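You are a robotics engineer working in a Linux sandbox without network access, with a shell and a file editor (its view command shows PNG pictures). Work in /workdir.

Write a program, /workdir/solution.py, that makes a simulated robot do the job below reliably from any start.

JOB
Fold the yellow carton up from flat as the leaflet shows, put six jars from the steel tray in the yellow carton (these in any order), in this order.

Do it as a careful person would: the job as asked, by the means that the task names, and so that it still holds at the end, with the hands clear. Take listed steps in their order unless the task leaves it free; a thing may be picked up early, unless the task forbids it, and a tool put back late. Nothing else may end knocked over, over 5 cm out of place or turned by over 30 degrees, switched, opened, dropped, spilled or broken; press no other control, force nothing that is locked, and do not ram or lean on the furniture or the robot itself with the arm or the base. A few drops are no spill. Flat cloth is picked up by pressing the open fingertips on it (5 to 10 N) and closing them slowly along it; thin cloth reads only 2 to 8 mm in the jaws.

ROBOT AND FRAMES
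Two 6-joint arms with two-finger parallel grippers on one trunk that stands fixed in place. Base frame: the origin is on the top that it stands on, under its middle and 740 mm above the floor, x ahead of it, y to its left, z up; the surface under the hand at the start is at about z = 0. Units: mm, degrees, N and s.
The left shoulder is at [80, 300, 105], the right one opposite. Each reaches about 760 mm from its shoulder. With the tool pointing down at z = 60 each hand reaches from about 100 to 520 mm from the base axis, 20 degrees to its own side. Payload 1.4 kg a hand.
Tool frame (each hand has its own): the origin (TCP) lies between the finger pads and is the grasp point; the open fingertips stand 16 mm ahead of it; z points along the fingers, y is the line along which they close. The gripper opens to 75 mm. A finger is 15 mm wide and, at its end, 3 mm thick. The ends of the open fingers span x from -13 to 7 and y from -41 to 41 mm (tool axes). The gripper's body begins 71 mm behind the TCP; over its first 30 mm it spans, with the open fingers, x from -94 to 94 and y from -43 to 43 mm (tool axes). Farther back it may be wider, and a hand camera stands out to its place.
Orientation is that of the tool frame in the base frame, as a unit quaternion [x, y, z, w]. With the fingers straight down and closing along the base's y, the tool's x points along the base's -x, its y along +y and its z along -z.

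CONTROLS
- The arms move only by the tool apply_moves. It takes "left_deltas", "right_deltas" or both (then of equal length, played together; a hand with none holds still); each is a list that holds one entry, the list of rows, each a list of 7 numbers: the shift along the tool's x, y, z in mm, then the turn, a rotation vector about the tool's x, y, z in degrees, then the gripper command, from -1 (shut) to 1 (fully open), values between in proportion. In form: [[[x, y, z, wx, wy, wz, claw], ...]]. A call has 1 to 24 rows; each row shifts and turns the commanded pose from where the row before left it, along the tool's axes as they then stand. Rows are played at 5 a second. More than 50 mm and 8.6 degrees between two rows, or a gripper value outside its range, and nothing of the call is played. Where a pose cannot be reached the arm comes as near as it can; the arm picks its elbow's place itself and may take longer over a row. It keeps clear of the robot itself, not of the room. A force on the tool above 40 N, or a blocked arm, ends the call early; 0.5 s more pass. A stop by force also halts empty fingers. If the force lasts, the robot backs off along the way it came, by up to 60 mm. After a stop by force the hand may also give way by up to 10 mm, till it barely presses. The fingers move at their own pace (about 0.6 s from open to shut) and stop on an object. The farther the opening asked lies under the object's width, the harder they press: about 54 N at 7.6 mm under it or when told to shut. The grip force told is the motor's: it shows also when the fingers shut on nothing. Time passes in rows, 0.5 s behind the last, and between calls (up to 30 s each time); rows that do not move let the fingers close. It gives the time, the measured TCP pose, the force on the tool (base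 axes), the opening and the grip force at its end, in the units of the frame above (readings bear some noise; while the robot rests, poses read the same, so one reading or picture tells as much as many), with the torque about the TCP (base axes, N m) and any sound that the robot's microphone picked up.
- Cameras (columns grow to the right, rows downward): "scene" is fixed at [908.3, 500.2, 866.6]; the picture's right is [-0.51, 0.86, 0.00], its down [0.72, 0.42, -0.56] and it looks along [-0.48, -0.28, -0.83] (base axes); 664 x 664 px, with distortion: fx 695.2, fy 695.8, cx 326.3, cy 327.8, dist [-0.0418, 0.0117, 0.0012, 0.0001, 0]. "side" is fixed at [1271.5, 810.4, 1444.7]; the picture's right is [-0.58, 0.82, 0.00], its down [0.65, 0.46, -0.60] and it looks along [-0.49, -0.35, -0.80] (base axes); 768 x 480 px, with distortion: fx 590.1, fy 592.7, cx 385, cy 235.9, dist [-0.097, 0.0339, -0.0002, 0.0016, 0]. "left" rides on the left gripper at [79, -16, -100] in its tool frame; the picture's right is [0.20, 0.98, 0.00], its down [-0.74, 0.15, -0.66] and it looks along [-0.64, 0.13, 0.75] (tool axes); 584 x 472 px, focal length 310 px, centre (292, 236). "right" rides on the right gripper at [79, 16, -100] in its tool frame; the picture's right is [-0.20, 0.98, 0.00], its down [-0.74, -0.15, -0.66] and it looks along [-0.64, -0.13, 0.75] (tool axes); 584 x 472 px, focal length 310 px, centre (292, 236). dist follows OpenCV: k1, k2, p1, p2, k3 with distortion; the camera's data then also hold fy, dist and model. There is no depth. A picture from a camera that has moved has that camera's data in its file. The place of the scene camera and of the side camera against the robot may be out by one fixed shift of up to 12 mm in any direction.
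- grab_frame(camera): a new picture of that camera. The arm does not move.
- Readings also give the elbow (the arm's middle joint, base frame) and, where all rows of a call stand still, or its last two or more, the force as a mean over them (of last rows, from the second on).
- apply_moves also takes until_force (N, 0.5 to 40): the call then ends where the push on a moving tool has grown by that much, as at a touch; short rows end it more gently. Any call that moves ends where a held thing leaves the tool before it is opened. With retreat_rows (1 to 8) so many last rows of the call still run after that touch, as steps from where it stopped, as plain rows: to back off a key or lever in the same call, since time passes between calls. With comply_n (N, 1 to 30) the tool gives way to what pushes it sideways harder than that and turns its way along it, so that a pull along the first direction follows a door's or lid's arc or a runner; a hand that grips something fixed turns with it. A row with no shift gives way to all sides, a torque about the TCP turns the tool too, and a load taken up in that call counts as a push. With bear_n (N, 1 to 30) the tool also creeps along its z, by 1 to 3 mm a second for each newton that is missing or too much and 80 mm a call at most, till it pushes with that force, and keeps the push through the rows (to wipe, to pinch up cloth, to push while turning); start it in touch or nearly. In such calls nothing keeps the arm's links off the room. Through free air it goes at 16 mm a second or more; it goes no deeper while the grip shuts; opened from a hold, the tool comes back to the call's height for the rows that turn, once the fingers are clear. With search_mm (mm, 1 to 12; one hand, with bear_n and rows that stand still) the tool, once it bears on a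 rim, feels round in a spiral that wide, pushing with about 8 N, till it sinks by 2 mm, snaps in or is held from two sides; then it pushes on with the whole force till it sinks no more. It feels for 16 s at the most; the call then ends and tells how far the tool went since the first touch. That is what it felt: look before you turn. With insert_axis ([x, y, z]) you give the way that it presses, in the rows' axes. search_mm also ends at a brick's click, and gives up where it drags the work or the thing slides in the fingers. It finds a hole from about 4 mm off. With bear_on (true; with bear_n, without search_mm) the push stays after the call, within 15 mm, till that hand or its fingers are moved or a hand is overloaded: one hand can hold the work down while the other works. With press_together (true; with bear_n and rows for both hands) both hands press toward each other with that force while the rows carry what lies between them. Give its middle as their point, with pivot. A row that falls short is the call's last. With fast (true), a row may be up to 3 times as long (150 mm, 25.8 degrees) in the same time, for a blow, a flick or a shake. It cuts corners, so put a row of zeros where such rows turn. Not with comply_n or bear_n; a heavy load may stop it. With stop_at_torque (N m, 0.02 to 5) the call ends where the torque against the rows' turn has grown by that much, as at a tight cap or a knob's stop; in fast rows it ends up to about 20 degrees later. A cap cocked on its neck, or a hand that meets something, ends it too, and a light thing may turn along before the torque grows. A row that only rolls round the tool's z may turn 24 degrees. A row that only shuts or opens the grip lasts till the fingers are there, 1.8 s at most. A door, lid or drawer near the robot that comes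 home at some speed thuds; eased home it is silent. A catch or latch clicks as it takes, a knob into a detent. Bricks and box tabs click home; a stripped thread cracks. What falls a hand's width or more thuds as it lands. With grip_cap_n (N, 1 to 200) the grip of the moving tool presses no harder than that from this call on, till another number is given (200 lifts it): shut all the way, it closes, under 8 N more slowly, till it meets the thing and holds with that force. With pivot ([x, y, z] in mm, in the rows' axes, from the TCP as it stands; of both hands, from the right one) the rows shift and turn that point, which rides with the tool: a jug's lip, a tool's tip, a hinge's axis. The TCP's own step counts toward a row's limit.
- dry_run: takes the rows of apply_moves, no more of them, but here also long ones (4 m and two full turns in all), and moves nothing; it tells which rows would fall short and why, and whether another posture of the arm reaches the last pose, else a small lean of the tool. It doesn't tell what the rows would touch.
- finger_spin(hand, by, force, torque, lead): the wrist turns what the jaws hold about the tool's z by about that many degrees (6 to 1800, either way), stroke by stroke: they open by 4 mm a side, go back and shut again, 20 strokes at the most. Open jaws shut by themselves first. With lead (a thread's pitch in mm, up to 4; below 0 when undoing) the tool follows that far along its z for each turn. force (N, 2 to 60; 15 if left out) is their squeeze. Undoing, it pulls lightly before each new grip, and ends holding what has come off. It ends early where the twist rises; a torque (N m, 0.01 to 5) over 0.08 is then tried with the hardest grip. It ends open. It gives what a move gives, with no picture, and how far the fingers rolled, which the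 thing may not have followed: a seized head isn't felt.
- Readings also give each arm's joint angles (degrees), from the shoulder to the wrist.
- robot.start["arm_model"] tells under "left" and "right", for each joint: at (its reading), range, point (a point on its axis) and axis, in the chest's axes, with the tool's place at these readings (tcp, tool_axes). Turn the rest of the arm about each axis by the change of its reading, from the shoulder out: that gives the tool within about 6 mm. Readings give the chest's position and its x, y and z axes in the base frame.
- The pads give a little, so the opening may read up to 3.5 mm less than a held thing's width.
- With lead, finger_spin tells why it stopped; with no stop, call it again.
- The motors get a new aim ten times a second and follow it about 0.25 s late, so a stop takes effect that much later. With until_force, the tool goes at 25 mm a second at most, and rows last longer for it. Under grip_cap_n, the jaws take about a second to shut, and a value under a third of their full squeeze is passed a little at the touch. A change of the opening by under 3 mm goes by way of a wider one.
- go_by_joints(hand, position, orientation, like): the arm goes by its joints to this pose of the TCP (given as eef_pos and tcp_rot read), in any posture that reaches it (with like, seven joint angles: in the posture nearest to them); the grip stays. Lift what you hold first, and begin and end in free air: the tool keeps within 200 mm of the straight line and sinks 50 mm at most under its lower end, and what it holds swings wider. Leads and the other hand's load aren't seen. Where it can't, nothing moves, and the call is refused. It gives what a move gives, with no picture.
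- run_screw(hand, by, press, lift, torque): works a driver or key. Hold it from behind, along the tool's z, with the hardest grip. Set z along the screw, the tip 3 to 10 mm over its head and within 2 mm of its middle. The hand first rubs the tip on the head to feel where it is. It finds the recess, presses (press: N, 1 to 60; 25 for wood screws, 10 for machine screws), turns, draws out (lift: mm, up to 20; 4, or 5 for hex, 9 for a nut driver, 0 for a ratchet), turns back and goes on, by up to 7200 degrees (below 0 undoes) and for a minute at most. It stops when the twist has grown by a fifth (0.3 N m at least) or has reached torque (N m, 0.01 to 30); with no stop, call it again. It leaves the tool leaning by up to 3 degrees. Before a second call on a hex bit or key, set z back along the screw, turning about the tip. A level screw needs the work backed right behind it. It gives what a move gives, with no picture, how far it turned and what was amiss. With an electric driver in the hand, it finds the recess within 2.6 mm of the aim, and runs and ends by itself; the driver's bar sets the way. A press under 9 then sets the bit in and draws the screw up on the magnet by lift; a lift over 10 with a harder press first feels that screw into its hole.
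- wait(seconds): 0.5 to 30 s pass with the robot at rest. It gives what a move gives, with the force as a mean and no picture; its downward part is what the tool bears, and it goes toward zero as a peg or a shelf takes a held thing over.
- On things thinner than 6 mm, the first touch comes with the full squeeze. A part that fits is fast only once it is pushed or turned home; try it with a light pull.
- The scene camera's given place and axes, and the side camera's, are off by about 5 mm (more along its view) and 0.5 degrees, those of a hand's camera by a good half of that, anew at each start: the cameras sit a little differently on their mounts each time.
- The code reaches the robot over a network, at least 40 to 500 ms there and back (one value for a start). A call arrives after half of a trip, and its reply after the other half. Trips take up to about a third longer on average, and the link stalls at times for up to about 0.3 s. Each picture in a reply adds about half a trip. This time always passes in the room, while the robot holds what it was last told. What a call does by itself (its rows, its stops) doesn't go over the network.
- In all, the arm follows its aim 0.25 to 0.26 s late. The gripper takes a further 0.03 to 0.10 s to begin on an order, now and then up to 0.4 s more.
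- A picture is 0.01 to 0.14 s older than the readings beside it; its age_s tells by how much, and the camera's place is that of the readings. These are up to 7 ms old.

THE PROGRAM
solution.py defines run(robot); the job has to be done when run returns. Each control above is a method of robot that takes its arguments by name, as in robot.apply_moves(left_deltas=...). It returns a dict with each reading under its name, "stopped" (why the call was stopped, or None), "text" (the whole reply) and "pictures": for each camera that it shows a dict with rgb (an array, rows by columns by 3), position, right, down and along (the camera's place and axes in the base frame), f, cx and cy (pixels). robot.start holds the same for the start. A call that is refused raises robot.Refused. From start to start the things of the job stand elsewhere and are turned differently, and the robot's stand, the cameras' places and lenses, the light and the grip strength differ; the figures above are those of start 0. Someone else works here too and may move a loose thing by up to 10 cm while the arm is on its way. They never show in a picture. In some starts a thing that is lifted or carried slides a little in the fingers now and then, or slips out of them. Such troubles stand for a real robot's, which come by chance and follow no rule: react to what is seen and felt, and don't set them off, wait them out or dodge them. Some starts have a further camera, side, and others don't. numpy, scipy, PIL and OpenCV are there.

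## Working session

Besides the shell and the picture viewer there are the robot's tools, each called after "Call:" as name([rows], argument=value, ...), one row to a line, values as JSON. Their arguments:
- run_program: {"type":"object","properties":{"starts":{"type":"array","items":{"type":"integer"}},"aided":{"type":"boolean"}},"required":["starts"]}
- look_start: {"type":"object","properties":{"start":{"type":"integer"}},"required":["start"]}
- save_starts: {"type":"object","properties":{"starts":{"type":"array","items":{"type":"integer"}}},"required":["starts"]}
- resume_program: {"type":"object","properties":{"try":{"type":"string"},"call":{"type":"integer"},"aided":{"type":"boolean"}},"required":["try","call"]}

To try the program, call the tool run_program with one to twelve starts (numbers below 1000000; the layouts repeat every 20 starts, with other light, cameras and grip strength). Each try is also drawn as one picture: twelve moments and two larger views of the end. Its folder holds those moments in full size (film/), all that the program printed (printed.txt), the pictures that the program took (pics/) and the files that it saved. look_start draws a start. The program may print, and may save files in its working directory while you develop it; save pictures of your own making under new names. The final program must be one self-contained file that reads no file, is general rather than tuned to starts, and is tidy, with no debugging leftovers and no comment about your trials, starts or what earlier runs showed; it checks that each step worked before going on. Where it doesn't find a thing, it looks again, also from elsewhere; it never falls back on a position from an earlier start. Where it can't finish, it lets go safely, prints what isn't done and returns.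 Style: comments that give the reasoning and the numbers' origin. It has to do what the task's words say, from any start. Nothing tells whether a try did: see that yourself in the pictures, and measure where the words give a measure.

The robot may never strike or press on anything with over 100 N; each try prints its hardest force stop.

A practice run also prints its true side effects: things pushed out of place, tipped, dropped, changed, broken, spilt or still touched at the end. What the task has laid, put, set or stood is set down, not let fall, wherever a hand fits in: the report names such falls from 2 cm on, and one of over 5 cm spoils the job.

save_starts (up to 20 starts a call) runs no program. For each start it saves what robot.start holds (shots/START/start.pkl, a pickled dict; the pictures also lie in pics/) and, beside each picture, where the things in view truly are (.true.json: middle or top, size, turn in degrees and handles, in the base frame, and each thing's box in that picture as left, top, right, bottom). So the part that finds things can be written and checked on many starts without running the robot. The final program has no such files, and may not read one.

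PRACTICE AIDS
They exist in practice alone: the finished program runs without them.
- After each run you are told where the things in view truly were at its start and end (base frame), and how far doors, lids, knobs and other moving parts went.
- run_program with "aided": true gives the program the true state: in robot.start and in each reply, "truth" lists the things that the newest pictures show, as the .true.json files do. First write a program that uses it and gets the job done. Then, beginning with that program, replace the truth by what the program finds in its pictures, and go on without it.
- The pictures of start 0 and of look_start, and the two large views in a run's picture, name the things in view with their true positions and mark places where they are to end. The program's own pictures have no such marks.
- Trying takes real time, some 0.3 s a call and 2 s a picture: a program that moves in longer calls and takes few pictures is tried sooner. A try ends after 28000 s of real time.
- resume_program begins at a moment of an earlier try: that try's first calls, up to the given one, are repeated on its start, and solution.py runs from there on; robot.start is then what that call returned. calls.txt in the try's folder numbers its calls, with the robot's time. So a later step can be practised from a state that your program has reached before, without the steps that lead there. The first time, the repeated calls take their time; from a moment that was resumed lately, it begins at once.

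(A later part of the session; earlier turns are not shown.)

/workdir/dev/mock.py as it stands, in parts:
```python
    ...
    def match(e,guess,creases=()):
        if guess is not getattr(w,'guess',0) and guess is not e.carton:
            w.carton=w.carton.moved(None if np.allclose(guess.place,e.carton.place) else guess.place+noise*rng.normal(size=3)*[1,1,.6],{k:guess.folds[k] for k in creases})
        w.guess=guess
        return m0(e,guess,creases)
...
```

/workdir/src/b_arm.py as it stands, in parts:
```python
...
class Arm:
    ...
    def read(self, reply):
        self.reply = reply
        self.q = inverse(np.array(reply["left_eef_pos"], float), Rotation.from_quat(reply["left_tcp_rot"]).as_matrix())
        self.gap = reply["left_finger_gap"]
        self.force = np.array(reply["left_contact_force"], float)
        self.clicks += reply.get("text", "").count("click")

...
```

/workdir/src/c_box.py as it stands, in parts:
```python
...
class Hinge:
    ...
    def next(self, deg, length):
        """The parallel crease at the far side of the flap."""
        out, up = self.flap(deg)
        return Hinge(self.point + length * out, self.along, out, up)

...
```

Call:
run_program(starts=[8,11,12,1,2,4,5,6], aided=true)

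```text
start 8: the program ran to its end; ended at 581 s after 241 calls; force stops 0; side effects: none; picture: runs/029_start8/film.png
truly, at the start (base frame, mm): yellow carton middle [293.0, 197.0, 2.0], turned 179.0 degrees; jar middle [710.0, 294.0, 54.0], turned 161.0 degrees; yellow carton inside top [293.0, 193.0, 3.0], turned 179.0 degrees; jar middle [794.0, 275.0, 54.0], turned 178.0 degrees; jar middle [755.0, 104.0, 54.0], turned 153.0 degrees; jar middle [691.0, 208.0, 54.0], turned 170.0 degrees; jar middle [775.0, 189.0, 54.0], turned -174.0 degrees; jar middle [671.0, 123.0, 54.0], turned 175.0 degrees; yellow carton left front ear middle [464.0, 311.0, 2.0], turned to 0.0 degrees (shut 90.0, open 0.0); yellow carton front wall middle [295.0, 315.0, 2.0], turned to 0.0 degrees (shut 90.0, open 0.0); yellow carton left outer wall middle [450.0, 194.0, 2.0], turned to 0.0 degrees (shut 90.0, open 0.0); yellow carton left wall top middle [480.0, 194.0, 2.0], turned to 0.0 degrees (shut 90.0, open 0.0); leaflet middle [362.0, -116.0, 133.0], turned -178.0 degrees; yellow carton left inner wall middle [510.0, 193.0, 2.0], turned to 0.0 degrees (shut 90.0, open 0.0); yellow carton left back ear middle [460.0, 77.0, 2.0], turned to 0.0 degrees (shut 90.0, open 0.0); yellow carton back wall middle [291.0, 79.0, 2.0], turned to 0.0 degrees (shut 90.0, open 0.0)
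truly, at the end (base frame, mm): yellow carton middle [310.0, 109.0, 7.0], turned -97.0 degrees; jar middle [710.0, 294.0, 54.0], turned 161.0 degrees; yellow carton inside top [314.0, 108.0, 8.0], turned -97.0 degrees; jar middle [794.0, 275.0, 54.0], turned 178.0 degrees; jar middle [755.0, 104.0, 54.0], turned 153.0 degrees; jar middle [691.0, 208.0, 54.0], turned 170.0 degrees; jar middle [775.0, 189.0, 54.0], turned -174.0 degrees; jar middle [671.0, 123.0, 54.0], turned 175.0 degrees; yellow carton left inner wall middle [334.0, 295.0, 49.0], turned to 0.4 degrees (shut 90.0, open 0.0); yellow carton left wall top middle [334.0, 289.0, 21.0], turned to 60.7 degrees (shut 90.0, open 0.0); yellow carton left outer wall middle [330.0, 264.0, 9.0], turned to 19.3 degrees (shut 90.0, open 0.0); yellow carton left back ear middle [383.0, 236.0, 33.0], turned to 79.7 degrees (shut 90.0, open 0.0); yellow carton left front ear middle [273.0, 252.0, 33.0], turned to 78.4 degrees (shut 90.0, open 0.0); leaflet middle [361.0, -130.0, 133.0], turned -180.0 degrees; yellow carton back wall middle [406.0, 97.0, 33.0], turned to 80.0 degrees (shut 90.0, open 0.0); yellow carton front wall middle [215.0, 122.0, 33.0], turned to 80.0 degrees (shut 90.0, open 0.0)
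truly, parts that move: yellow carton left front ear turns from 90 (shut) to 0 (open) degrees: 0 at the start, -3.2 to 147.3 on the way, 78.4 at the end; yellow carton front wall turns from 90 (shut) to 0 (open) degrees: 0 at the start, 0 to 136.9 on the way, 80 at the end; yellow carton left outer wall turns from 90 (shut) to 0 (open) degrees: 0 at the start, -0.1 to 62.8 on the way, 19.3 at the end; yellow carton left wall top turns from 90 (shut) to 0 (open) degrees: 0 at the start, 0 to 108.2 on the way, 60.7 at the end; yellow carton left inner wall turns from 90 (shut) to 0 (open) degrees: 0 at the start, -4.9 to 9.8 on the way, 0.4 at the end; yellow carton left back ear turns from 90 (shut) to 0 (open) degrees: 0 at the start, -2.7 to 146.9 on the way, 79.7 at the end; yellow carton back wall turns from 90 (shut) to 0 (open) degrees: 0 at the start, -0.1 to 136.3 on the way, 80 at the end; yellow carton right outer wall turns from 90 (shut) to 0 (open) degrees: 0 at the start, -0.1 to 92.8 on the way, 49.5 at the end

start 11: the program ran to its end; ended at 128 s after 53 calls; force stops 0; side effects: none; picture: runs/029_start11/film.png
truly, at the start (base frame, mm): yellow carton middle [290.0, 155.0, 2.0], turned -172.0 degrees; jar middle [609.0, 82.0, 54.0], turned -99.0 degrees; yellow carton inside top [290.0, 151.0, 3.0], turned -172.0 degrees; jar middle [697.0, 77.0, 54.0], turned -90.0 degrees; jar middle [789.0, 158.0, 54.0], turned -107.0 degrees; jar middle [784.0, 72.0, 54.0], turned -85.0 degrees; jar middle [613.0, 168.0, 54.0], turned -82.0 degrees; jar middle [701.0, 163.0, 54.0], turned -74.0 degrees; yellow carton left front ear middle [440.0, 295.0, 2.0], turned to 0.0 degrees (shut 90.0, open 0.0); yellow carton left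 outer wall middle [445.0, 178.0, 2.0], turned to 0.0 degrees (shut 90.0, open 0.0); yellow carton front wall middle [273.0, 272.0, 2.0], turned to 0.0 degrees (shut 90.0, open 0.0); yellow carton left wall top middle [475.0, 182.0, 2.0], turned to 0.0 degrees (shut 90.0, open 0.0); yellow carton left inner wall middle [504.0, 186.0, 2.0], turned to 0.0 degrees (shut 90.0, open 0.0); leaflet middle [360.0, -102.0, 133.0], turned 180.0 degrees; yellow carton left back ear middle [474.0, 64.0, 2.0], turned to 0.0 degrees (shut 90.0, open 0.0); yellow carton back wall middle [307.0, 38.0, 2.0], turned to 0.0 degrees (shut 90.0, open 0.0)
truly, at the end (base frame, mm): yellow carton middle [196.0, 318.0, 2.0], turned -179.0 degrees; jar middle [609.0, 82.0, 54.0], turned -99.0 degrees; yellow carton inside top [196.0, 314.0, 3.0], turned -179.0 degrees; jar middle [697.0, 77.0, 54.0], turned -90.0 degrees; jar middle [789.0, 158.0, 54.0], turned -107.0 degrees; jar middle [784.0, 72.0, 54.0], turned -85.0 degrees; jar middle [613.0, 168.0, 54.0], turned -82.0 degrees; jar middle [701.0, 163.0, 54.0], turned -74.0 degrees; yellow carton front wall middle [194.0, 413.0, 28.0], turned to 83.3 degrees (shut 90.0, open 0.0); yellow carton left front ear middle [363.0, 416.0, 27.0], turned to -1.1 degrees (shut 90.0, open 0.0); yellow carton left outer wall middle [353.0, 320.0, 2.0], turned to -0.1 degrees (shut 90.0, open 0.0); yellow carton left wall top middle [383.0, 321.0, 2.0], turned to 0.6 degrees (shut 90.0, open 0.0); leaflet middle [360.0, -102.0, 133.0], turned 180.0 degrees; yellow carton left inner wall middle [412.0, 321.0, 2.0], turned to 0.4 degrees (shut 90.0, open 0.0); yellow carton right front ear middle [26.0, 414.0, 26.0], turned to -4.6 degrees (shut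 90.0, open 0.0); yellow carton back wall middle [197.0, 200.0, 2.0], turned to 1.0 degrees (shut 90.0, open 0.0)
truly, parts that move: yellow carton left front ear turns from 90 (shut) to 0 (open) degrees: 0 at the start, -11.8 to 0 on the way, -1.1 at the end; yellow carton left outer wall turns from 90 (shut) to 0 (open) degrees: 0 at the start, -0.1 to 2.9 on the way, -0.1 at the end; yellow carton front wall turns from 90 (shut) to 0 (open) degrees: 0 at the start, 0 to 141.8 on the way, 83.3 at the end; yellow carton left wall top turns from 90 (shut) to 0 (open) degrees: 0 at the start, 0 to 0.7 on the way, 0.6 at the end; yellow carton left inner wall turns from 90 (shut) to 0 (open) degrees: 0 at the start, 0 to 0.5 on the way, 0.4 at the end; yellow carton left back ear turns from 90 (shut) to 0 (open) degrees: 0 at the start, 0 to 2.9 on the way, 0.2 at the end; yellow carton back wall turns from 90 (shut) to 0 (open) degrees: 0 at the start, -0.1 to 5.1 on the way, 1 at the end; yellow carton right outer wall turns from 90 (shut) to 0 (open) degrees: 0 at the start, 0 to 0 on the way, -0 at the end

start 12: the program ran to its end; ended at 532 s after 229 calls; force stops 0; side effects: none; picture: runs/029_start12/film.png
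truly, at the start (base frame, mm): yellow carton middle [310.0, 212.0, 2.0], turned 174.0 degrees; jar middle [713.0, 252.0, 54.0], turned -170.0 degrees; yellow carton inside top [309.0, 208.0, 3.0], turned 174.0 degrees; jar middle [625.0, 77.0, 54.0], turned -173.0 degrees; jar middle [627.0, 253.0, 54.0], turned 173.0 degrees; jar middle [626.0, 165.0, 54.0], turned -178.0 degrees; jar middle [712.0, 164.0, 54.0], turned -162.0 degrees; jar middle [711.0, 76.0, 54.0], turned 165.0 degrees; yellow carton front wall middle [321.0, 330.0, 2.0], turned to 0.0 degrees (shut 90.0, open 0.0); yellow carton left front ear middle [489.0, 312.0, 2.0], turned to 0.0 degrees (shut 90.0, open 0.0); yellow carton left outer wall middle [466.0, 197.0, 2.0], turned to 0.0 degrees (shut 90.0, open 0.0); yellow carton left wall top middle [496.0, 194.0, 2.0], turned to 0.0 degrees (shut 90.0, open 0.0); yellow carton left inner wall middle [525.0, 191.0, 2.0], turned to 0.0 degrees (shut 90.0, open 0.0); leaflet middle [315.0, -97.0, 133.0], turned -174.0 degrees; yellow carton back wall middle [298.0, 95.0, 2.0], turned to 0.0 degrees (shut 90.0, open 0.0); yellow carton left back ear middle [466.0, 80.0, 2.0], turned to 0.0 degrees (shut 90.0, open 0.0)
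truly, at the end (base frame, mm): yellow carton middle [325.0, 224.0, 2.0], turned 91.0 degrees; jar middle [273.0, 226.0, 53.0], turned 174.0 degrees; yellow carton inside top [321.0, 224.0, 3.0], turned 91.0 degrees; jar middle [273.0, 302.0, 53.0], turned 176.0 degrees; jar middle [277.0, 148.0, 53.0], turned 175.0 degrees; jar middle [350.0, 300.0, 53.0], turned 158.0 degrees; jar middle [358.0, 150.0, 53.0], turned -142.0 degrees; jar middle [354.0, 225.0, 53.0], turned -170.0 degrees; yellow carton right back ear middle [272.0, 351.0, 30.0], turned to 89.7 degrees (shut 90.0, open 0.0); leaflet middle [315.0, -97.0, 133.0], turned -174.0 degrees; yellow carton right wall top middle [324.0, 351.0, 55.0], turned to 81.8 degrees (shut 90.0, open 0.0); yellow carton back wall middle [232.0, 222.0, 28.0], turned to 86.1 degrees (shut 90.0, open 0.0); yellow carton right outer wall middle [323.0, 355.0, 28.0], turned to 89.5 degrees (shut 90.0, open 0.0); yellow carton right inner wall middle [324.0, 348.0, 29.0], turned to 97.4 degrees (shut 90.0, open 0.0); yellow carton right front ear middle [375.0, 352.0, 30.0], turned to 89.7 degrees (shut 90.0, open 0.0); yellow carton left back ear middle [276.0, 95.0, 30.0], turned to 89.7 degrees (shut 90.0, open 0.0)
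truly, parts that move: yellow carton front wall turns from 90 (shut) to 0 (open) degrees: 0 at the start, 0 to 142.6 on the way, 86.1 at the end; yellow carton left front ear turns from 90 (shut) to 0 (open) degrees: 0 at the start, -13.4 to 154.6 on the way, 89.7 at the end; yellow carton left outer wall turns from 90 (shut) to 0 (open) degrees: 0 at the start, 0 to 93.2 on the way, 89.5 at the end; yellow carton left wall top turns from 90 (shut) to 0 (open) degrees: 0 at the start, -0.1 to 94.9 on the way, 80.6 at the end; yellow carton left inner wall turns from 90 (shut) to 0 (open) degrees: 0 at the start, 0 to 111.5 on the way, 98.5 at the end; yellow carton back wall turns from 90 (shut) to 0 (open) degrees: 0 at the start, -0.1 to 141.1 on the way, 86.1 at the end; yellow carton left back ear turns from 90 (shut) to 0 (open) degrees: 0 at the start, -0.7 to 144.9 on the way, 89.7 at the end; yellow carton right outer wall turns from 90 (shut) to 0 (open) degrees: 0 at the start, -0.1 to 92.1 on the way, 89.5 at the end

start 1: the program ran to its end; ended at 552 s after 238 calls; force stops 0; side effects: none; picture: runs/029_start1/film.png
truly, at the start (base frame, mm): yellow carton middle [283.0, 186.0, 2.0], turned -179.0 degrees; jar middle [696.0, 50.0, 54.0], turned 110.0 degrees; yellow carton inside top [283.0, 182.0, 3.0], turned -179.0 degrees; jar middle [606.0, 134.0, 54.0], turned 99.0 degrees; jar middle [782.0, 138.0, 54.0], turned 85.0 degrees; jar middle [608.0, 48.0, 54.0], turned 77.0 degrees; jar middle [694.0, 136.0, 54.0], turned 94.0 degrees; jar middle [784.0, 52.0, 54.0], turned 102.0 degrees; yellow carton left front ear middle [449.0, 307.0, 2.0], turned to 0.0 degrees (shut 90.0, open 0.0); yellow carton left outer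 wall middle [440.0, 190.0, 2.0], turned to 0.0 degrees (shut 90.0, open 0.0); yellow carton front wall middle [280.0, 304.0, 2.0], turned to 0.0 degrees (shut 90.0, open 0.0); yellow carton left wall top middle [470.0, 191.0, 2.0], turned to 0.0 degrees (shut 90.0, open 0.0); yellow carton left inner wall middle [499.0, 192.0, 2.0], turned to 0.0 degrees (shut 90.0, open 0.0); leaflet middle [380.0, -115.0, 133.0], turned 180.0 degrees; yellow carton left back ear middle [455.0, 74.0, 2.0], turned to 0.0 degrees (shut 90.0, open 0.0); yellow carton back wall middle [286.0, 68.0, 2.0], turned to 0.0 degrees (shut 90.0, open 0.0)
truly, at the end (base frame, mm): yellow carton middle [314.0, 201.0, 2.0], turned 68.0 degrees; jar middle [244.0, 144.0, 53.0], turned 36.0 degrees; yellow carton inside top [310.0, 203.0, 3.0], turned 68.0 degrees; jar middle [278.0, 215.0, 53.0], turned 29.0 degrees; jar middle [295.0, 289.0, 53.0], turned 101.0 degrees; jar middle [348.0, 186.0, 53.0], turned 66.0 degrees; jar middle [316.0, 115.0, 53.0], turned 118.0 degrees; jar middle [377.0, 260.0, 53.0], turned 23.0 degrees; yellow carton front wall middle [400.0, 166.0, 28.0], turned to 86.0 degrees (shut 90.0, open 0.0); steel tray middle [693.0, 104.0, 7.0], turned 94.0 degrees; yellow carton right front ear middle [410.0, 300.0, 30.0], turned to 89.7 degrees (shut 90.0, open 0.0); leaflet middle [380.0, -115.0, 133.0], turned 180.0 degrees; yellow carton right wall top middle [362.0, 319.0, 55.0], turned to 80.9 degrees (shut 90.0, open 0.0); yellow carton right inner wall middle [361.0, 316.0, 30.0], turned to 98.3 degrees (shut 90.0, open 0.0); yellow carton right outer wall middle [363.0, 322.0, 28.0], turned to 89.5 degrees (shut 90.0, open 0.0); yellow carton left front ear middle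 [313.0, 63.0, 30.0], turned to 89.7 degrees (shut 90.0, open 0.0)
truly, parts that move: yellow carton left front ear turns from 90 (shut) to 0 (open) degrees: 0 at the start, -1.7 to 153.4 on the way, 89.7 at the end; yellow carton left outer wall turns from 90 (shut) to 0 (open) degrees: 0 at the start, 0 to 94 on the way, 89.5 at the end; yellow carton front wall turns from 90 (shut) to 0 (open) degrees: 0 at the start, 0 to 135.7 on the way, 86 at the end; yellow carton left wall top turns from 90 (shut) to 0 (open) degrees: 0 at the start, -0.2 to 86.1 on the way, 80.6 at the end; yellow carton left inner wall turns from 90 (shut) to 0 (open) degrees: 0 at the start, 0 to 113.8 on the way, 98.5 at the end; yellow carton left back ear turns from 90 (shut) to 0 (open) degrees: 0 at the start, -1 to 153.8 on the way, 89.7 at the end; yellow carton back wall turns from 90 (shut) to 0 (open) degrees: 0 at the start, -0.1 to 136.3 on the way, 86 at the end; yellow carton right outer wall turns from 90 (shut) to 0 (open) degrees: 0 at the start, -0.2 to 90.5 on the way, 89.5 at the end

start 2: the program ran to its end; ended at 261 s after 120 calls; force stops 0; side effects: none; picture: runs/029_start2/film.png
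truly, at the start (base frame, mm): yellow carton middle [304.0, 216.0, 2.0], turned -174.0 degrees; jar middle [624.0, 223.0, 54.0], turned 174.0 degrees; yellow carton inside top [305.0, 213.0, 3.0], turned -174.0 degrees; jar middle [710.0, 135.0, 54.0], turned -161.0 degrees; jar middle [710.0, 223.0, 54.0], turned -169.0 degrees; jar middle [624.0, 135.0, 54.0], turned -177.0 degrees; jar middle [710.0, 47.0, 54.0], turned 166.0 degrees; jar middle [624.0, 47.0, 54.0], turned -172.0 degrees; yellow carton left front ear middle [461.0, 349.0, 2.0], turned to 0.0 degrees (shut 90.0, open 0.0); yellow carton left outer wall middle [461.0, 232.0, 2.0], turned to 0.0 degrees (shut 90.0, open 0.0); yellow carton left wall top middle [491.0, 235.0, 2.0], turned to 0.0 degrees (shut 90.0, open 0.0); yellow carton front wall middle [292.0, 334.0, 2.0], turned to 0.0 degrees (shut 90.0, open 0.0); yellow carton left inner wall middle [520.0, 238.0, 2.0], turned to 0.0 degrees (shut 90.0, open 0.0); leaflet middle [311.0, -99.0, 133.0], turned 173.0 degrees; yellow carton left back ear middle [484.0, 117.0, 2.0], turned to 0.0 degrees (shut 90.0, open 0.0); yellow carton back wall middle [316.0, 99.0, 2.0], turned to 0.0 degrees (shut 90.0, open 0.0)
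truly, at the end (base frame, mm): yellow carton middle [358.0, 270.0, 2.0], turned 111.0 degrees; jar middle [624.0, 223.0, 54.0], turned 174.0 degrees; yellow carton inside top [354.0, 268.0, 3.0], turned 111.0 degrees; jar middle [710.0, 135.0, 54.0], turned -161.0 degrees; jar middle [710.0, 223.0, 54.0], turned -169.0 degrees; jar middle [624.0, 135.0, 54.0], turned -177.0 degrees; jar middle [710.0, 47.0, 54.0], turned 166.0 degrees; jar middle [624.0, 47.0, 54.0], turned -172.0 degrees; yellow carton back wall middle [269.0, 236.0, 28.0], turned to 81.2 degrees (shut 90.0, open 0.0); yellow carton right back ear middle [260.0, 373.0, 33.0], turned to 84.5 degrees (shut 90.0, open 0.0); yellow carton left back ear middle [354.0, 126.0, 33.0], turned to 82.1 degrees (shut 90.0, open 0.0); yellow carton right outer wall middle [305.0, 408.0, 22.0], turned to 50.1 degrees (shut 90.0, open 0.0); yellow carton right wall top middle [298.0, 426.0, 45.0], turned to 1.0 degrees (shut 90.0, open 0.0); yellow carton left outer wall middle [414.0, 123.0, 2.0], turned to 0.6 degrees (shut 90.0, open 0.0); yellow carton front wall middle [449.0, 304.0, 28.0], turned to 77.4 degrees (shut 90.0, open 0.0); yellow carton right inner wall middle [292.0, 443.0, 68.0], turned to 0.6 degrees (shut 90.0, open 0.0)
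truly, parts that move: yellow carton left front ear turns from 90 (shut) to 0 (open) degrees: 0 at the start, -1.7 to 154 on the way, 82.9 at the end; yellow carton left outer wall turns from 90 (shut) to 0 (open) degrees: 0 at the start, -0.1 to 0.8 on the way, 0.6 at the end; yellow carton left wall top turns from 90 (shut) to 0 (open) degrees: 0 at the start, 0 to 0.1 on the way, 0.1 at the end; yellow carton front wall turns from 90 (shut) to 0 (open) degrees: 0 at the start, 0 to 135.7 on the way, 77.4 at the end; yellow carton left inner wall turns from 90 (shut) to 0 (open) degrees: 0 at the start, 0 to 0 on the way, 0 at the end; yellow carton left back ear turns from 90 (shut) to 0 (open) degrees: 0 at the start, -8.2 to 152.2 on the way, 82.1 at the end; yellow carton back wall turns from 90 (shut) to 0 (open) degrees: 0 at the start, -0.1 to 140.2 on the way, 81.2 at the end; yellow carton right outer wall turns from 90 (shut) to 0 (open) degrees: 0 at the start, -0.1 to 91.6 on the way, 50.1 at the end

start 4: the program ran to its end; ended at 70 s after 51 calls; force stops 0; side effects: none; picture: runs/029_start4/film.png
truly, at the start (base frame, mm): yellow carton middle [285.0, 172.0, 2.0], turned -171.0 degrees; jar middle [694.0, 274.0, 54.0], turned -164.0 degrees; yellow carton inside top [286.0, 168.0, 3.0], turned -171.0 degrees; jar middle [702.0, 186.0, 54.0], turned -156.0 degrees; jar middle [616.0, 179.0, 54.0], turned -172.0 degrees; jar middle [710.0, 99.0, 54.0], turned 171.0 degrees; jar middle [624.0, 91.0, 54.0], turned -167.0 degrees; jar middle [608.0, 267.0, 54.0], turned 179.0 degrees; yellow carton left front ear middle [433.0, 315.0, 2.0], turned to 0.0 degrees (shut 90.0, open 0.0); yellow carton left outer wall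 middle [441.0, 198.0, 2.0], turned to 0.0 degrees (shut 90.0, open 0.0); yellow carton left wall top middle [470.0, 203.0, 2.0], turned to 0.0 degrees (shut 90.0, open 0.0); yellow carton left inner wall middle [499.0, 208.0, 2.0], turned to 0.0 degrees (shut 90.0, open 0.0); yellow carton front wall middle [266.0, 289.0, 2.0], turned to 0.0 degrees (shut 90.0, open 0.0); leaflet middle [351.0, -98.0, 133.0], turned 177.0 degrees; yellow carton left back ear middle [471.0, 85.0, 2.0], turned to 0.0 degrees (shut 90.0, open 0.0); yellow carton back wall middle [305.0, 55.0, 2.0], turned to 0.0 degrees (shut 90.0, open 0.0)
truly, at the end (base frame, mm): yellow carton middle [285.0, 172.0, 2.0], turned -171.0 degrees; jar middle [694.0, 274.0, 54.0], turned -164.0 degrees; yellow carton inside top [286.0, 168.0, 3.0], turned -171.0 degrees; jar middle [702.0, 186.0, 54.0], turned -156.0 degrees; jar middle [616.0, 179.0, 54.0], turned -172.0 degrees; jar middle [710.0, 99.0, 54.0], turned 171.0 degrees; jar middle [624.0, 91.0, 54.0], turned -167.0 degrees; jar middle [608.0, 267.0, 54.0], turned 179.0 degrees; yellow carton front wall middle [266.0, 289.0, 2.0], turned to 0.0 degrees (shut 90.0, open 0.0); yellow carton right outer wall middle [130.0, 146.0, 2.0], turned to 0.0 degrees (shut 90.0, open 0.0); yellow carton right front ear middle [99.0, 259.0, 2.0], turned to 0.0 degrees (shut 90.0, open 0.0); yellow carton right wall top middle [101.0, 141.0, 2.0], turned to -0.0 degrees (shut 90.0, open 0.0); leaflet middle [351.0, -98.0, 133.0], turned 177.0 degrees; yellow carton back wall middle [305.0, 55.0, 2.0], turned to 0.0 degrees (shut 90.0, open 0.0); yellow carton left outer wall middle [441.0, 198.0, 2.0], turned to 0.0 degrees (shut 90.0, open 0.0); yellow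 carton right inner wall middle [72.0, 136.0, 2.0], turned to -0.0 degrees (shut 90.0, open 0.0)
truly, parts that move: yellow carton left front ear turns from 90 (shut) to 0 (open) degrees: 0 at the start, 0 to 0 on the way, 0 at the end; yellow carton left outer wall turns from 90 (shut) to 0 (open) degrees: 0 at the start, 0 to 0 on the way, 0 at the end; yellow carton left wall top turns from 90 (shut) to 0 (open) degrees: 0 at the start, 0 to 0 on the way, -0 at the end; yellow carton left inner wall turns from 90 (shut) to 0 (open) degrees: 0 at the start, 0 to 0 on the way, -0 at the end; yellow carton front wall turns from 90 (shut) to 0 (open) degrees: 0 at the start, 0 to 0 on the way, 0 at the end; yellow carton left back ear turns from 90 (shut) to 0 (open) degrees: 0 at the start, 0 to 0 on the way, 0 at the end; yellow carton back wall turns from 90 (shut) to 0 (open) degrees: 0 at the start, 0 to 0 on the way, 0 at the end; yellow carton right outer wall turns from 90 (shut) to 0 (open) degrees: 0 at the start, 0 to 0 on the way, 0 at the end

start 5: the program ran to its end; ended at 349 s after 167 calls; force stops 0; side effects: none; picture: runs/029_start5/film.png
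truly, at the start (base frame, mm): yellow carton middle [280.0, 232.0, 2.0], turned -164.0 degrees; jar middle [724.0, 299.0, 54.0], turned -1.0 degrees; yellow carton inside top [282.0, 228.0, 3.0], turned -164.0 degrees; jar middle [625.0, 226.0, 54.0], turned 10.0 degrees; jar middle [709.0, 212.0, 54.0], turned -6.0 degrees; jar middle [695.0, 125.0, 54.0], turned -15.0 degrees; jar middle [610.0, 139.0, 54.0], turned 2.0 degrees; jar middle [639.0, 313.0, 54.0], turned -23.0 degrees; yellow carton left outer wall middle [432.0, 275.0, 2.0], turned to 0.0 degrees (shut 90.0, open 0.0); yellow carton left wall top middle [461.0, 283.0, 2.0], turned to 0.0 degrees (shut 90.0, open 0.0); yellow carton left inner wall middle [489.0, 291.0, 2.0], turned to 0.0 degrees (shut 90.0, open 0.0); yellow carton left front ear middle [411.0, 390.0, 2.0], turned to 0.0 degrees (shut 90.0, open 0.0); yellow carton left back ear middle [475.0, 165.0, 2.0], turned to 0.0 degrees (shut 90.0, open 0.0); yellow carton front wall middle [248.0, 345.0, 2.0], turned to 0.0 degrees (shut 90.0, open 0.0); leaflet middle [343.0, -88.0, 133.0], turned 178.0 degrees; yellow carton back wall middle [313.0, 118.0, 2.0], turned to 0.0 degrees (shut 90.0, open 0.0)
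truly, at the end (base frame, mm): yellow carton middle [338.0, 279.0, 2.0], turned 90.0 degrees; jar middle [724.0, 299.0, 54.0], turned -1.0 degrees; yellow carton inside top [334.0, 279.0, 3.0], turned 90.0 degrees; jar middle [625.0, 226.0, 54.0], turned 10.0 degrees; jar middle [709.0, 212.0, 54.0], turned -6.0 degrees; jar middle [695.0, 125.0, 54.0], turned -15.0 degrees; jar middle [610.0, 139.0, 54.0], turned 2.0 degrees; jar middle [639.0, 313.0, 54.0], turned -23.0 degrees; yellow carton back wall middle [240.0, 279.0, 27.0], turned to 76.4 degrees (shut 90.0, open 0.0); yellow carton right back ear middle [241.0, 448.0, 26.0], turned to -0.8 degrees (shut 90.0, open 0.0); yellow carton left back ear middle [240.0, 110.0, 26.0], turned to -0.8 degrees (shut 90.0, open 0.0); leaflet middle [343.0, -88.0, 133.0], turned 178.0 degrees; yellow carton right outer wall middle [339.0, 436.0, 1.0], turned to -0.1 degrees (shut 90.0, open 0.0); yellow carton left outer wall middle [338.0, 121.0, 2.0], turned to 0.0 degrees (shut 90.0, open 0.0); yellow carton front wall middle [438.0, 279.0, 27.0], turned to 71.1 degrees (shut 90.0, open 0.0); yellow carton left front ear middle [399.0, 147.0, 39.0], turned to 84.6 degrees (shut 90.0, open 0.0)
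truly, parts that move: yellow carton left outer wall turns from 90 (shut) to 0 (open) degrees: 0 at the start, -0.3 to 0.4 on the way, 0 at the end; yellow carton left wall top turns from 90 (shut) to 0 (open) degrees: 0 at the start, 0 to 0.1 on the way, -0 at the end; yellow carton left inner wall turns from 90 (shut) to 0 (open) degrees: 0 at the start, 0 to 0.1 on the way, 0.1 at the end; yellow carton left front ear turns from 90 (shut) to 0 (open) degrees: 0 at the start, -13.9 to 155.5 on the way, 84.6 at the end; yellow carton left back ear turns from 90 (shut) to 0 (open) degrees: 0 at the start, -0.8 to 1.2 on the way, -0.8 at the end; yellow carton front wall turns from 90 (shut) to 0 (open) degrees: 0 at the start, 0 to 142.8 on the way, 71.1 at the end; yellow carton back wall turns from 90 (shut) to 0 (open) degrees: 0 at the start, -0.1 to 138.9 on the way, 76.4 at the end; yellow carton right outer wall turns from 90 (shut) to 0 (open) degrees: 0 at the start, -0.1 to 0.3 on the way, -0.1 at the end

start 6: the program ran to its end; ended at 568 s after 229 calls; force stops 0; side effects: none; picture: runs/029_start6/film.png
truly, at the start (base frame, mm): yellow carton middle [347.0, 211.0, 2.0], turned -159.0 degrees; jar middle [810.0, 113.0, 54.0], turned -14.0 degrees; yellow carton inside top [348.0, 207.0, 3.0], turned -159.0 degrees; jar middle [835.0, 287.0, 54.0], turned 0.0 degrees; jar middle [750.0, 299.0, 54.0], turned -22.0 degrees; jar middle [822.0, 200.0, 54.0], turned -5.0 degrees; jar middle [737.0, 212.0, 54.0], turned 11.0 degrees; jar middle [724.0, 125.0, 54.0], turned 3.0 degrees; yellow carton front wall middle [304.0, 321.0, 2.0], turned to 0.0 degrees (shut 90.0, open 0.0); yellow carton left outer wall middle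 [493.0, 268.0, 2.0], turned to 0.0 degrees (shut 90.0, open 0.0); yellow carton left front ear middle [462.0, 381.0, 2.0], turned to 0.0 degrees (shut 90.0, open 0.0); yellow carton left wall top middle [521.0, 279.0, 2.0], turned to 0.0 degrees (shut 90.0, open 0.0); yellow carton left inner wall middle [549.0, 289.0, 2.0], turned to 0.0 degrees (shut 90.0, open 0.0); yellow carton back wall middle [389.0, 101.0, 2.0], turned to 0.0 degrees (shut 90.0, open 0.0); leaflet middle [499.0, -109.0, 133.0], turned 173.0 degrees; yellow carton left back ear middle [546.0, 163.0, 2.0], turned to 0.0 degrees (shut 90.0, open 0.0)
truly, at the end (base frame, mm): yellow carton middle [347.0, 203.0, 2.0], turned 91.0 degrees; jar middle [295.0, 283.0, 53.0], turned 9.0 degrees; yellow carton inside top [343.0, 203.0, 3.0], turned 91.0 degrees; jar middle [298.0, 206.0, 53.0], turned -1.0 degrees; jar middle [293.0, 132.0, 53.0], turned -58.0 degrees; jar middle [378.0, 280.0, 53.0], turned -35.0 degrees; jar middle [383.0, 127.0, 53.0], turned 24.0 degrees; jar middle [385.0, 205.0, 53.0], turned 3.0 degrees; yellow carton right back ear middle [294.0, 330.0, 30.0], turned to 89.7 degrees (shut 90.0, open 0.0); leaflet middle [499.0, -109.0, 133.0], turned 173.0 degrees; yellow carton right wall top middle [346.0, 331.0, 55.0], turned to 81.2 degrees (shut 90.0, open 0.0); yellow carton back wall middle [254.0, 202.0, 28.0], turned to 86.1 degrees (shut 90.0, open 0.0); yellow carton right outer wall middle [346.0, 334.0, 28.0], turned to 89.5 degrees (shut 90.0, open 0.0); yellow carton right inner wall middle [346.0, 327.0, 29.0], turned to 98.0 degrees (shut 90.0, open 0.0); yellow carton right front ear middle [398.0, 331.0, 30.0], turned to 89.7 degrees (shut 90.0, open 0.0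); yellow carton left wall top middle [349.0, 75.0, 55.0], turned to 80.1 degrees (shut 90.0, open 0.0)
truly, parts that move: yellow carton front wall turns from 90 (shut) to 0 (open) degrees: 0 at the start, 0 to 142.1 on the way, 86.1 at the end; yellow carton left outer wall turns from 90 (shut) to 0 (open) degrees: 0 at the start, -0.1 to 93.2 on the way, 89.5 at the end; yellow carton left front ear turns from 90 (shut) to 0 (open) degrees: 0 at the start, -12.5 to 151.1 on the way, 89.7 at the end; yellow carton left wall top turns from 90 (shut) to 0 (open) degrees: 0 at the start, -0.1 to 94.8 on the way, 80.1 at the end; yellow carton left inner wall turns from 90 (shut) to 0 (open) degrees: 0 at the start, 0 to 111.9 on the way, 99 at the end; yellow carton back wall turns from 90 (shut) to 0 (open) degrees: 0 at the start, -0.1 to 138.6 on the way, 86.1 at the end; yellow carton left back ear turns from 90 (shut) to 0 (open) degrees: 0 at the start, -0.9 to 147.8 on the way, 89.7 at the end; yellow carton right outer wall turns from 90 (shut) to 0 (open) degrees: 0 at the start, 0 to 92.5 on the way, 89.5 at the end
```

```bash
cd /workdir; ./S
```

```text
029_start1  w18 P18 w32 C32 e47 e55 C55 e70 e78 C78 l93 l101 C101 k116 C116** k137 C137** FOLDED C159 T166 j171 j179 j187 j195 j205 j213 R223 R231 DONE real 1134 cpu 89
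029_start11  w18 P18 P24 P29 w43 C43!(there is no room to turn the carton) w45 C45!(there is no room to turn the carton) w47 C47!(there is no room to turn the carton) w49 C49!(there is no room to turn the carton) w51 C51!(there is no room to turn the carton) ach', 1361), ('until', 1247)] Trouble('a long wall is not up (there is no room to turn the carton)') real 242 cpu 38
029_start12  w18 P18 w31 C31 e46 e54 C54 e69 e77 l85 C85 l99 l107 C107 k122 C122** k143 C143** FOLDED T167 j173 j181 j189 j197 j205 j213 R221 DONE real 1020 cpu 76
029_start2  w18 P18 w32 C32 e47 e55 C55 e70 e78 l86 C86 l100 C100!(a pose is out of the arm's reach) l104 C104!(a pose is out of the arm's reach) l108 C108!(a pose is out of the arm's reach) l112 C112!(a pose is out of the arm's reach) l116 C116!(a pose is out of the arm's reach) ', 1361), ('until', 1247)] Trouble("an outer end wall is not up (a pose is out of the arm's reach)") real 565 cpu 53
029_start4 !(the flat carton was not found) FAIL [('survey', 1018)] Trouble('the flat carton was not found') real 142 cpu 10
029_start5  w18 P18 P24 w39 C39 e54 e62 C62 e74 e79 e84 C84 e99 C99 C109 C119 C129 C139 C149 C159!(the carton could not be brought into pla) 1), ('until', 1247)] Trouble('an ear is not folded in (the carton could not be brought into place)') real 690 cpu 67
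029_start6  w18 P18 w32 C32 e47 e55 C55 e70 e78 l86 C86 l100 C100 k115 C115** k136 C136** FOLDED T167 j173 j181 j189 j197 j205 j213 R221 DONE real 1055 cpu 73
029_start8  w18 P18 w31 C31 e46 e54 C54 e69 e77 l85 C85 l99 C99 l113 C113 l127 C127 l141 C141 l155 C155 k169 C169 k186 C186 k203 C203 k220 C220!(the carton has been moved) k224 C224  1370), ('each', 1361), ('until', 1247)] Trouble('an end is not locked (the carton has been moved)') real 1153 cpu 105
```

```bash
cd /workdir; ./L 8 99 128 190 | sed -E 's/e[-+]{2}[0-9]+ ?//g'; echo; ./L 4 0 60 200 | grep -v " go \|touch"; ./L 11 17 44 170 | grep -v "^[0-9]* [0-9]*s \(bend\|approach\)"
```

```text
 99 see [378,261,-62] w+80 w-80 o-52 sh0.97 j6 moved[0,3,-1] 1.6s err[2,0,-1] 
>> lift_end o+ @99 cpu36
>> carry @99 cpu36
100 234s approach [285,213,84] e[-2,1,0] f[1,2,0] g43.7 | [368,264,-61] w+80 w-79 o-51
 101 see [378,261,-62] sh0.97 j6 moved[0,0,0] 0.4s err[2,0,-1] 
102 237s carry [291,216,45] e[-1,1,1] f[-1,1,1] g2.0 | [370,266,-61] w+79 w-79 o-50
103 242s carry [429,252,48] e[-6,-3,1] f[-4,-1,0] g2.0 | [324,228,104] w+79 w-79 o-50
104 244s let_go [442,258,88] e[-1,0,-3] f[0,-1,-3] g29.9 | [324,228,104] w+79 w-79 o-50
 105 see [334,227,103] sh0.98 j6 moved[-6,-3,-2] 0.4s err[2,1,-1] 
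 style 9 cost [41.]
106 249s approach [273,464,106] e[-2,1,1] f[1,1,1] g74.8 | [324,228,104] w+79 w-79 
 107 see [335,226,103] sh0.99 j6 moved[1,0,0] 0.5s err[2,1,-1] 
108 254s bend [290,399,38] e[0,1,0] f[0,1,0] g2.2 | [329,210,103] z6 T2 w+79 w-79 o+12 t+14 i+10
109 256s bend [304,347,62] e[1,1,0] f[4,1,2] g2.2 | [339,175,103] z14 T5 w+79 w-79 o+13 t+69 i+9
110 261s bend [304,346,62] e[1,0,0] f[0,0,1] g2.1 | [339,175,103] z15 T6 w+79 w-79 o+12 t+72 i+8
111 262s bend [294,384,54] e[0,1,1] f[4,1,0] g2.1 | [331,199,103] z14 T6 w+79 w-79 o+4 t+46 i+4
112 265s let_go [267,423,125] e[-2,0,1] f[1,3,0] g30.3 | [329,199,104] w+79 w-79 t+39
 113 see [340,196,103] w+80 w-80 o+31 o-49 sh0.86 j6 moved[5,-30,0] 1.0s err[2,0,-1] t+:-37 o+:31
>> lift_end o+ @113 cpu41
>> carry @113 cpu41
114 271s approach [239,173,85] e[1,1,1] f[1,0,2] g44.0 | [329,199,104] w+79 w-79 o-48
 115 see [339,196,103] sh0.85 j6 moved[0,0,0] 0.4s err[2,0,-1] o+:32
116 274s carry [242,176,44] e[-2,2,0] f[0,0,-1] g2.3 | [332,199,103] w+80 w-79 o-48
117 275s carry [272,206,45] e[-3,2,-2] f[-4,2,-2] g2.3 | [360,233,105] T1 w+79 w-79 o-48
118 277s let_go [266,204,89] e[-2,1,-2] f[1,2,-4] g30.0 | [360,233,105] w+79 w-79 o-48
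 119 see [371,230,105] sh0.86 j6 moved[1,0,0] 0.5s err[2,0,0] o+:33
 style 8 cost [81.]
120 282s approach [303,465,106] e[-1,1,1] f[3,4,1] g38.2 | [360,233,105] w+79 w-79 t+39
 121 see [371,230,105] sh0.87 j6 moved[0,0,0] 0.4s err[3,0,0] t+:-37 o+:34
122 287s bend [320,400,37] e[-1,2,-2] f[0,2,-1] g2.0 | [369,208,105] z7 T3 w+79 w-79 t+38
123 289s bend [333,348,61] e[-1,-1,0] f[-7,2,-3] g2.0 | [374,177,105] z12 T4 w+79 w-79 o+9 t+74 i+10
124 293s bend [333,348,61] e[-1,0,0] f[-2,1,-1] g2.0 | [374,177,105] z12 T4 w+79 w-79 o+9 t+74 i+10
125 295s bend [324,385,52] e[-1,0,-1] f[0,-2,-2] g2.0 | [371,197,105] z11 T4 w+79 w-79 o+4 t+48 i+3
126 297s let_go [284,419,118] e[-2,1,-3] f[0,-2,-2] g30.0 | [367,197,106] w+79 w-79 t+41
 127 see [378,193,106] w+80 w-80 o+32 t+3 o-48 sh0.87 j7 moved[7,-37,1] 1.1s err[2,-1,0] t+:-38 o+:32
>> lift_end o+ @127 cpu45
>> carry @127 cpu45
128 304s approach [277,165,85] e[0,0,0] f[2,0,2] g44.1 | [367,197,106] w+79 w-79 o-47

 TROUBLE survey the flat carton was not found
FAIL [('survey', 1018)] Trouble('the flat carton was not found')
real 142 cpu 10
 18 see [278,154,8] sh0.98 j6 moved[0,0,0] 0.4s err[-12,-1,0] 
SURVEY [277.5 154.3 7.9] off [-12.5 -0.7 -0. ] zero [-0.2 -0.7 0. 2.7 -1.3 0.7] [ 0.3 -0. -4.8] {'left': array([ 0.1, 4.4, 3.2, -0.4, 0. , -0. ]), 'scene': ar
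>> raise_wall w+ @18 cpu9
>> push @18 cpu10
 shove [332,16,0] [234,142,0]
19 41s shove [333,10,58] e[0,-2,4] f[1,-1,2] g0.2 | [290,155,8] 
 20 see [278,154,8] sh1.00 j6 moved[0,0,0] 0.3s err[0,0,0] 
21 48s shove [241,141,17] e[19,-17,12] f[2,-4,4] g0.2 | [217,285,4] 
22 49s shove [235,149,17] e[18,-16,12] f[2,-3,3] g0.2 | [213,294,3] 
23 51s shove [237,145,61] e[-1,0,-1] f[1,0,-2] g0.2 | [213,294,3] 
 24 see [202,293,3] sh0.98 j6 moved[-9,4,7] 0.4s err[1,0,0] 
>> push @24 cpu14
 shove [209,149,0] [208,165,0]
25 57s shove [209,141,58] e[-1,0,2] f[0,-2,2] g0.2 | [213,294,3] 
 26 see [202,293,3] sh1.00 j6 moved[0,0,0] 0.3s err[1,0,0] 
27 60s shove [211,163,17] e[7,-16,7] f[2,-5,3] g0.2 | [213,311,4] 
28 62s shove [210,158,60] e[-1,1,-2] f[-3,1,-4] g0.2 | [213,311,4] 
 29 see [202,310,3] sh1.00 j6 moved[1,1,1] 0.4s err[1,0,-1] 
>> push @29 cpu19
 shove [448,250,0] [434,241,0]
30 71s shove [455,250,58] e[0,-1,3] f[0,-1,3] g0.2 | [213,311,4] 
 31 see [202,311,3] sh1.00 j6 moved[0,0,0] 0.3s err[1,0,-1] 
32 74s shove [446,240,18] e[27,5,11] f[5,1,3] g0.2 | [209,311,3] 
33 76s shove [436,235,18] e[26,6,11] f[5,1,4] g0.2 | [201,311,2] 
34 77s shove [439,237,60] e[-2,-1,-3] f[8,-1,1] g0.2 | [201,311,2] 
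 35 see [190,311,1] sh0.98 j6 moved[-1,0,0] 0.3s err[1,0,-1] 
 style 68 cost [796.]
 37 see [190,310,1] sh1.00 j6 moved[0,0,0] 0.4s err[1,0,-1] 
42 102s let_go [256,408,88] e[0,0,-2] f[3,0,0] g29.9 | [196,318,1] w+83
 43 see [184,317,0] w+85 sh0.98 j6 moved[-6,7,-1] 0.3s err[0,0,-1] 
>> raise_wall w- @43 cpu25
>> carry @43 cpu26
 TROUBLE carry there is no room to turn the carton
44 107s withdraw [240,412,132] e[1,2,-2] f[0,0,-1] g60.0 | [196,318,1] w+83 e-+-5
```

```bash
cd /workdir; cat > dev/catches.py <<'EOF'
import glob,re,sys,numpy as np
for d in sorted(sum([glob.glob(f'/workdir/runs/{r}_*') for r in sys.argv[2:]],[])):
    L=open(d+'/log.txt').read().split('\n'); idx=[i for i,l in enumerate(L) if l.startswith('>> '+sys.argv[1])]; out=[]
    for i in idx:
        j=next((k for k in range(i+1,len(L)) if re.match(r'\d+ \d+s bend',L[k]) or L[k].startswith(('>> lift','>> lock','>> raise','>> fold'))),None)
        if j is None or L[j].startswith('>>'): continue
        while 'g2.' not in L[j] and 'g1.' not in L[j] and 'bend' in L[j+1]: j+=1
        k=max(k for k in range(i,j) if 'approach' in L[k]); P=lambda l:np.array(eval(re.search(r'\| (\[[^]]*\])',l)[1])); sd=L[i].split()[2]
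        F=lambda l:' '.join(re.findall(rf' ([{"oti" if sd[0]=="o" else "w"}])\{sd[1]}(-?\d+)',l).__repr__().replace("'",'').replace(', ','').replace('(','').replace('[','').replace(']','').split(')'))
        st=next(L[m].split()[1] for m in range(k,i,-1) if 'style' in L[m])
        out.append(f"s{st} {P(L[k]).tolist()} d{(P(L[j])-P(L[k])).tolist()} {F(L[j])}> {F(L[j+1])}".replace(', ',','))
    print(d.split('/')[-1],' | '.join(out[:3]))
EOF
python3 dev/catches.py lift_end 026 029; python3 dev/catches.py raise_wall 029; grep -h SURVEY runs/029_*/log.txt | cut -c1-130
```

```text
026_start0 s12 [312,268,-72] d[-1,-5,-1] o32 t3 > o92 t3  | s10 [390,275,135] d[-2,3,-1] o34 > o93 
026_start11 s12 [383,257,-81] d[1,-6,0] o32 t4 > o91 t4  | s10 [351,310,144] d[-35,-30,-12] t10 i39 > i12  | s10 [361,347,161] d[-106,-14,-20] t14 i86 > i37 
026_start12 s10 [307,273,-53] d[0,7,0] o57 > o50  | s10 [349,253,121] d[0,7,0] o34 > o92 
026_start3 s13 [374,276,-89] d[2,-22,0] o14 t15 i6 > o59 t30 i7  | s13 [372,251,-89] d[1,-10,0] o36 t8 i-3 > o90 t8 i-3  | s10 [390,240,113] d[1,5,0] o56 > o50 
026_start8 s13 [292,262,-88] d[0,-13,-1] o26 t10 > o87 t9  | s10 [397,303,144] d[-1,0,-1] o34 > o92 
029_start1 s12 [321,253,-85] d[-1,-8,-1] o55 > o49  | s10 [354,252,114] d[3,5,0] o34 > o92 
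029_start11 
029_start12 s11 [343,285,-67] d[9,-16,0] o37 t19 > o31 t16  | s12 [351,269,-67] d[3,-2,0] o40 t5 > o92 t5  | s10 [367,253,120] d[0,8,1] o34 > o92 
029_start2 s11 [360,270,-68] d[-3,-2,-2] o34 > o92 
029_start4 
029_start5 
029_start6 s10 [377,271,-61] d[-3,7,-1] o35 > o92  | s10 [351,240,112] d[0,7,0] o34 > o92 
029_start8 s10 [368,261,-61] d[0,3,0] o34 > o93  | s9 [324,228,104] d[5,-18,-1] o12 t14 i10 > o13 t69 i9  | s8 [360,233,105] d[9,-25,0] t38 > o9 t74 i10 
029_start1 s40 [305,271,-9] d[-1,-1,0] w85 > w79  | s21 [373,288,-134] d[1,1,0] w85 > w80 
029_start11 s68 [201,311,2] d[-6,8,-1] w94 > w83 
029_start12 s40 [315,281,-2] d[2,-4,1] w30 > w140  | s7 [326,252,-141] d[0,-4,-1] w140 > w141 
029_start2 s41 [322,284,-7] d[0,-2,0] w85 > w79  | s21 [369,287,-134] d[8,-6,0] w139 > w140 
029_start4 
029_start5 s68 [229,309,1] d[-5,8,-8] w142 > w143  | s7 [341,263,-135] d[-1,0,0] w86 > w81 
029_start6 s39 [346,291,10] d[0,-3,0] w31 > w140  | s21 [364,300,-133] d[-1,-1,-1] w85 > w81 
029_start8 s41 [350,283,-5] d[0,0,0] w85 > w80  | s7 [332,242,-141] d[1,-3,0] w84 > w80 
SURVEY [277.4 185.8   1.4] off [-5.6 -0.2  0. ] zero [-0.1 -0.9  0.5  0.8 -0.5 -2.5] [ 0.  0. -2.] {'left': array([ 3.6, -0.3, -0.
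SURVEY [277.5 154.3   7.9] off [-12.5  -0.7  -0. ] zero [-0.2 -0.7  0.   2.7 -1.3  0.7] [ 0.3 -0.  -4.8] {'left': array([ 0.1,  4.
SURVEY [321.1 209.4  -6.1] off [11.1 -2.6 -0. ] zero [-0.3 -1.4  1.6 -4.9 -2.3  0.5] [-0.3  0.2  3.3] {'left': array([ 4.1,  1.9, 
SURVEY [301.  216.8   5.6] off [-3.   0.8 -0. ] zero [-0.2 -0.7  0.1  0.7 -0.5 -2.4] [-0.   0.1 -2.1] {'left': array([ 2.2, -0.1, 
SURVEY [276.2 232.1  16.2] off [-3.8  0.1  0. ] zero [-0.3 -0.3  0.   0.3 -0.4 -0.2] [ 0.3  0.1 -1.2] {'left': array([ 1.6, -1.5, 
SURVEY [346.4 209.9  20.8] off [-0.6 -1.1 -0. ] zero [-0.3 -0.9  1.  -1.6 -2.  -1.5] [0.  0.  0.7] {'left': array([ 2.8,  1.9, -1.
SURVEY [301.6 194.4  -1.3] off [ 8.6 -2.6 -0. ] zero [-0.1 -1.   1.5 -3.5 -0.7  2.6] [-0.4 -0.1  3.6] {'left': array([ 3.2,  1.7, 
```

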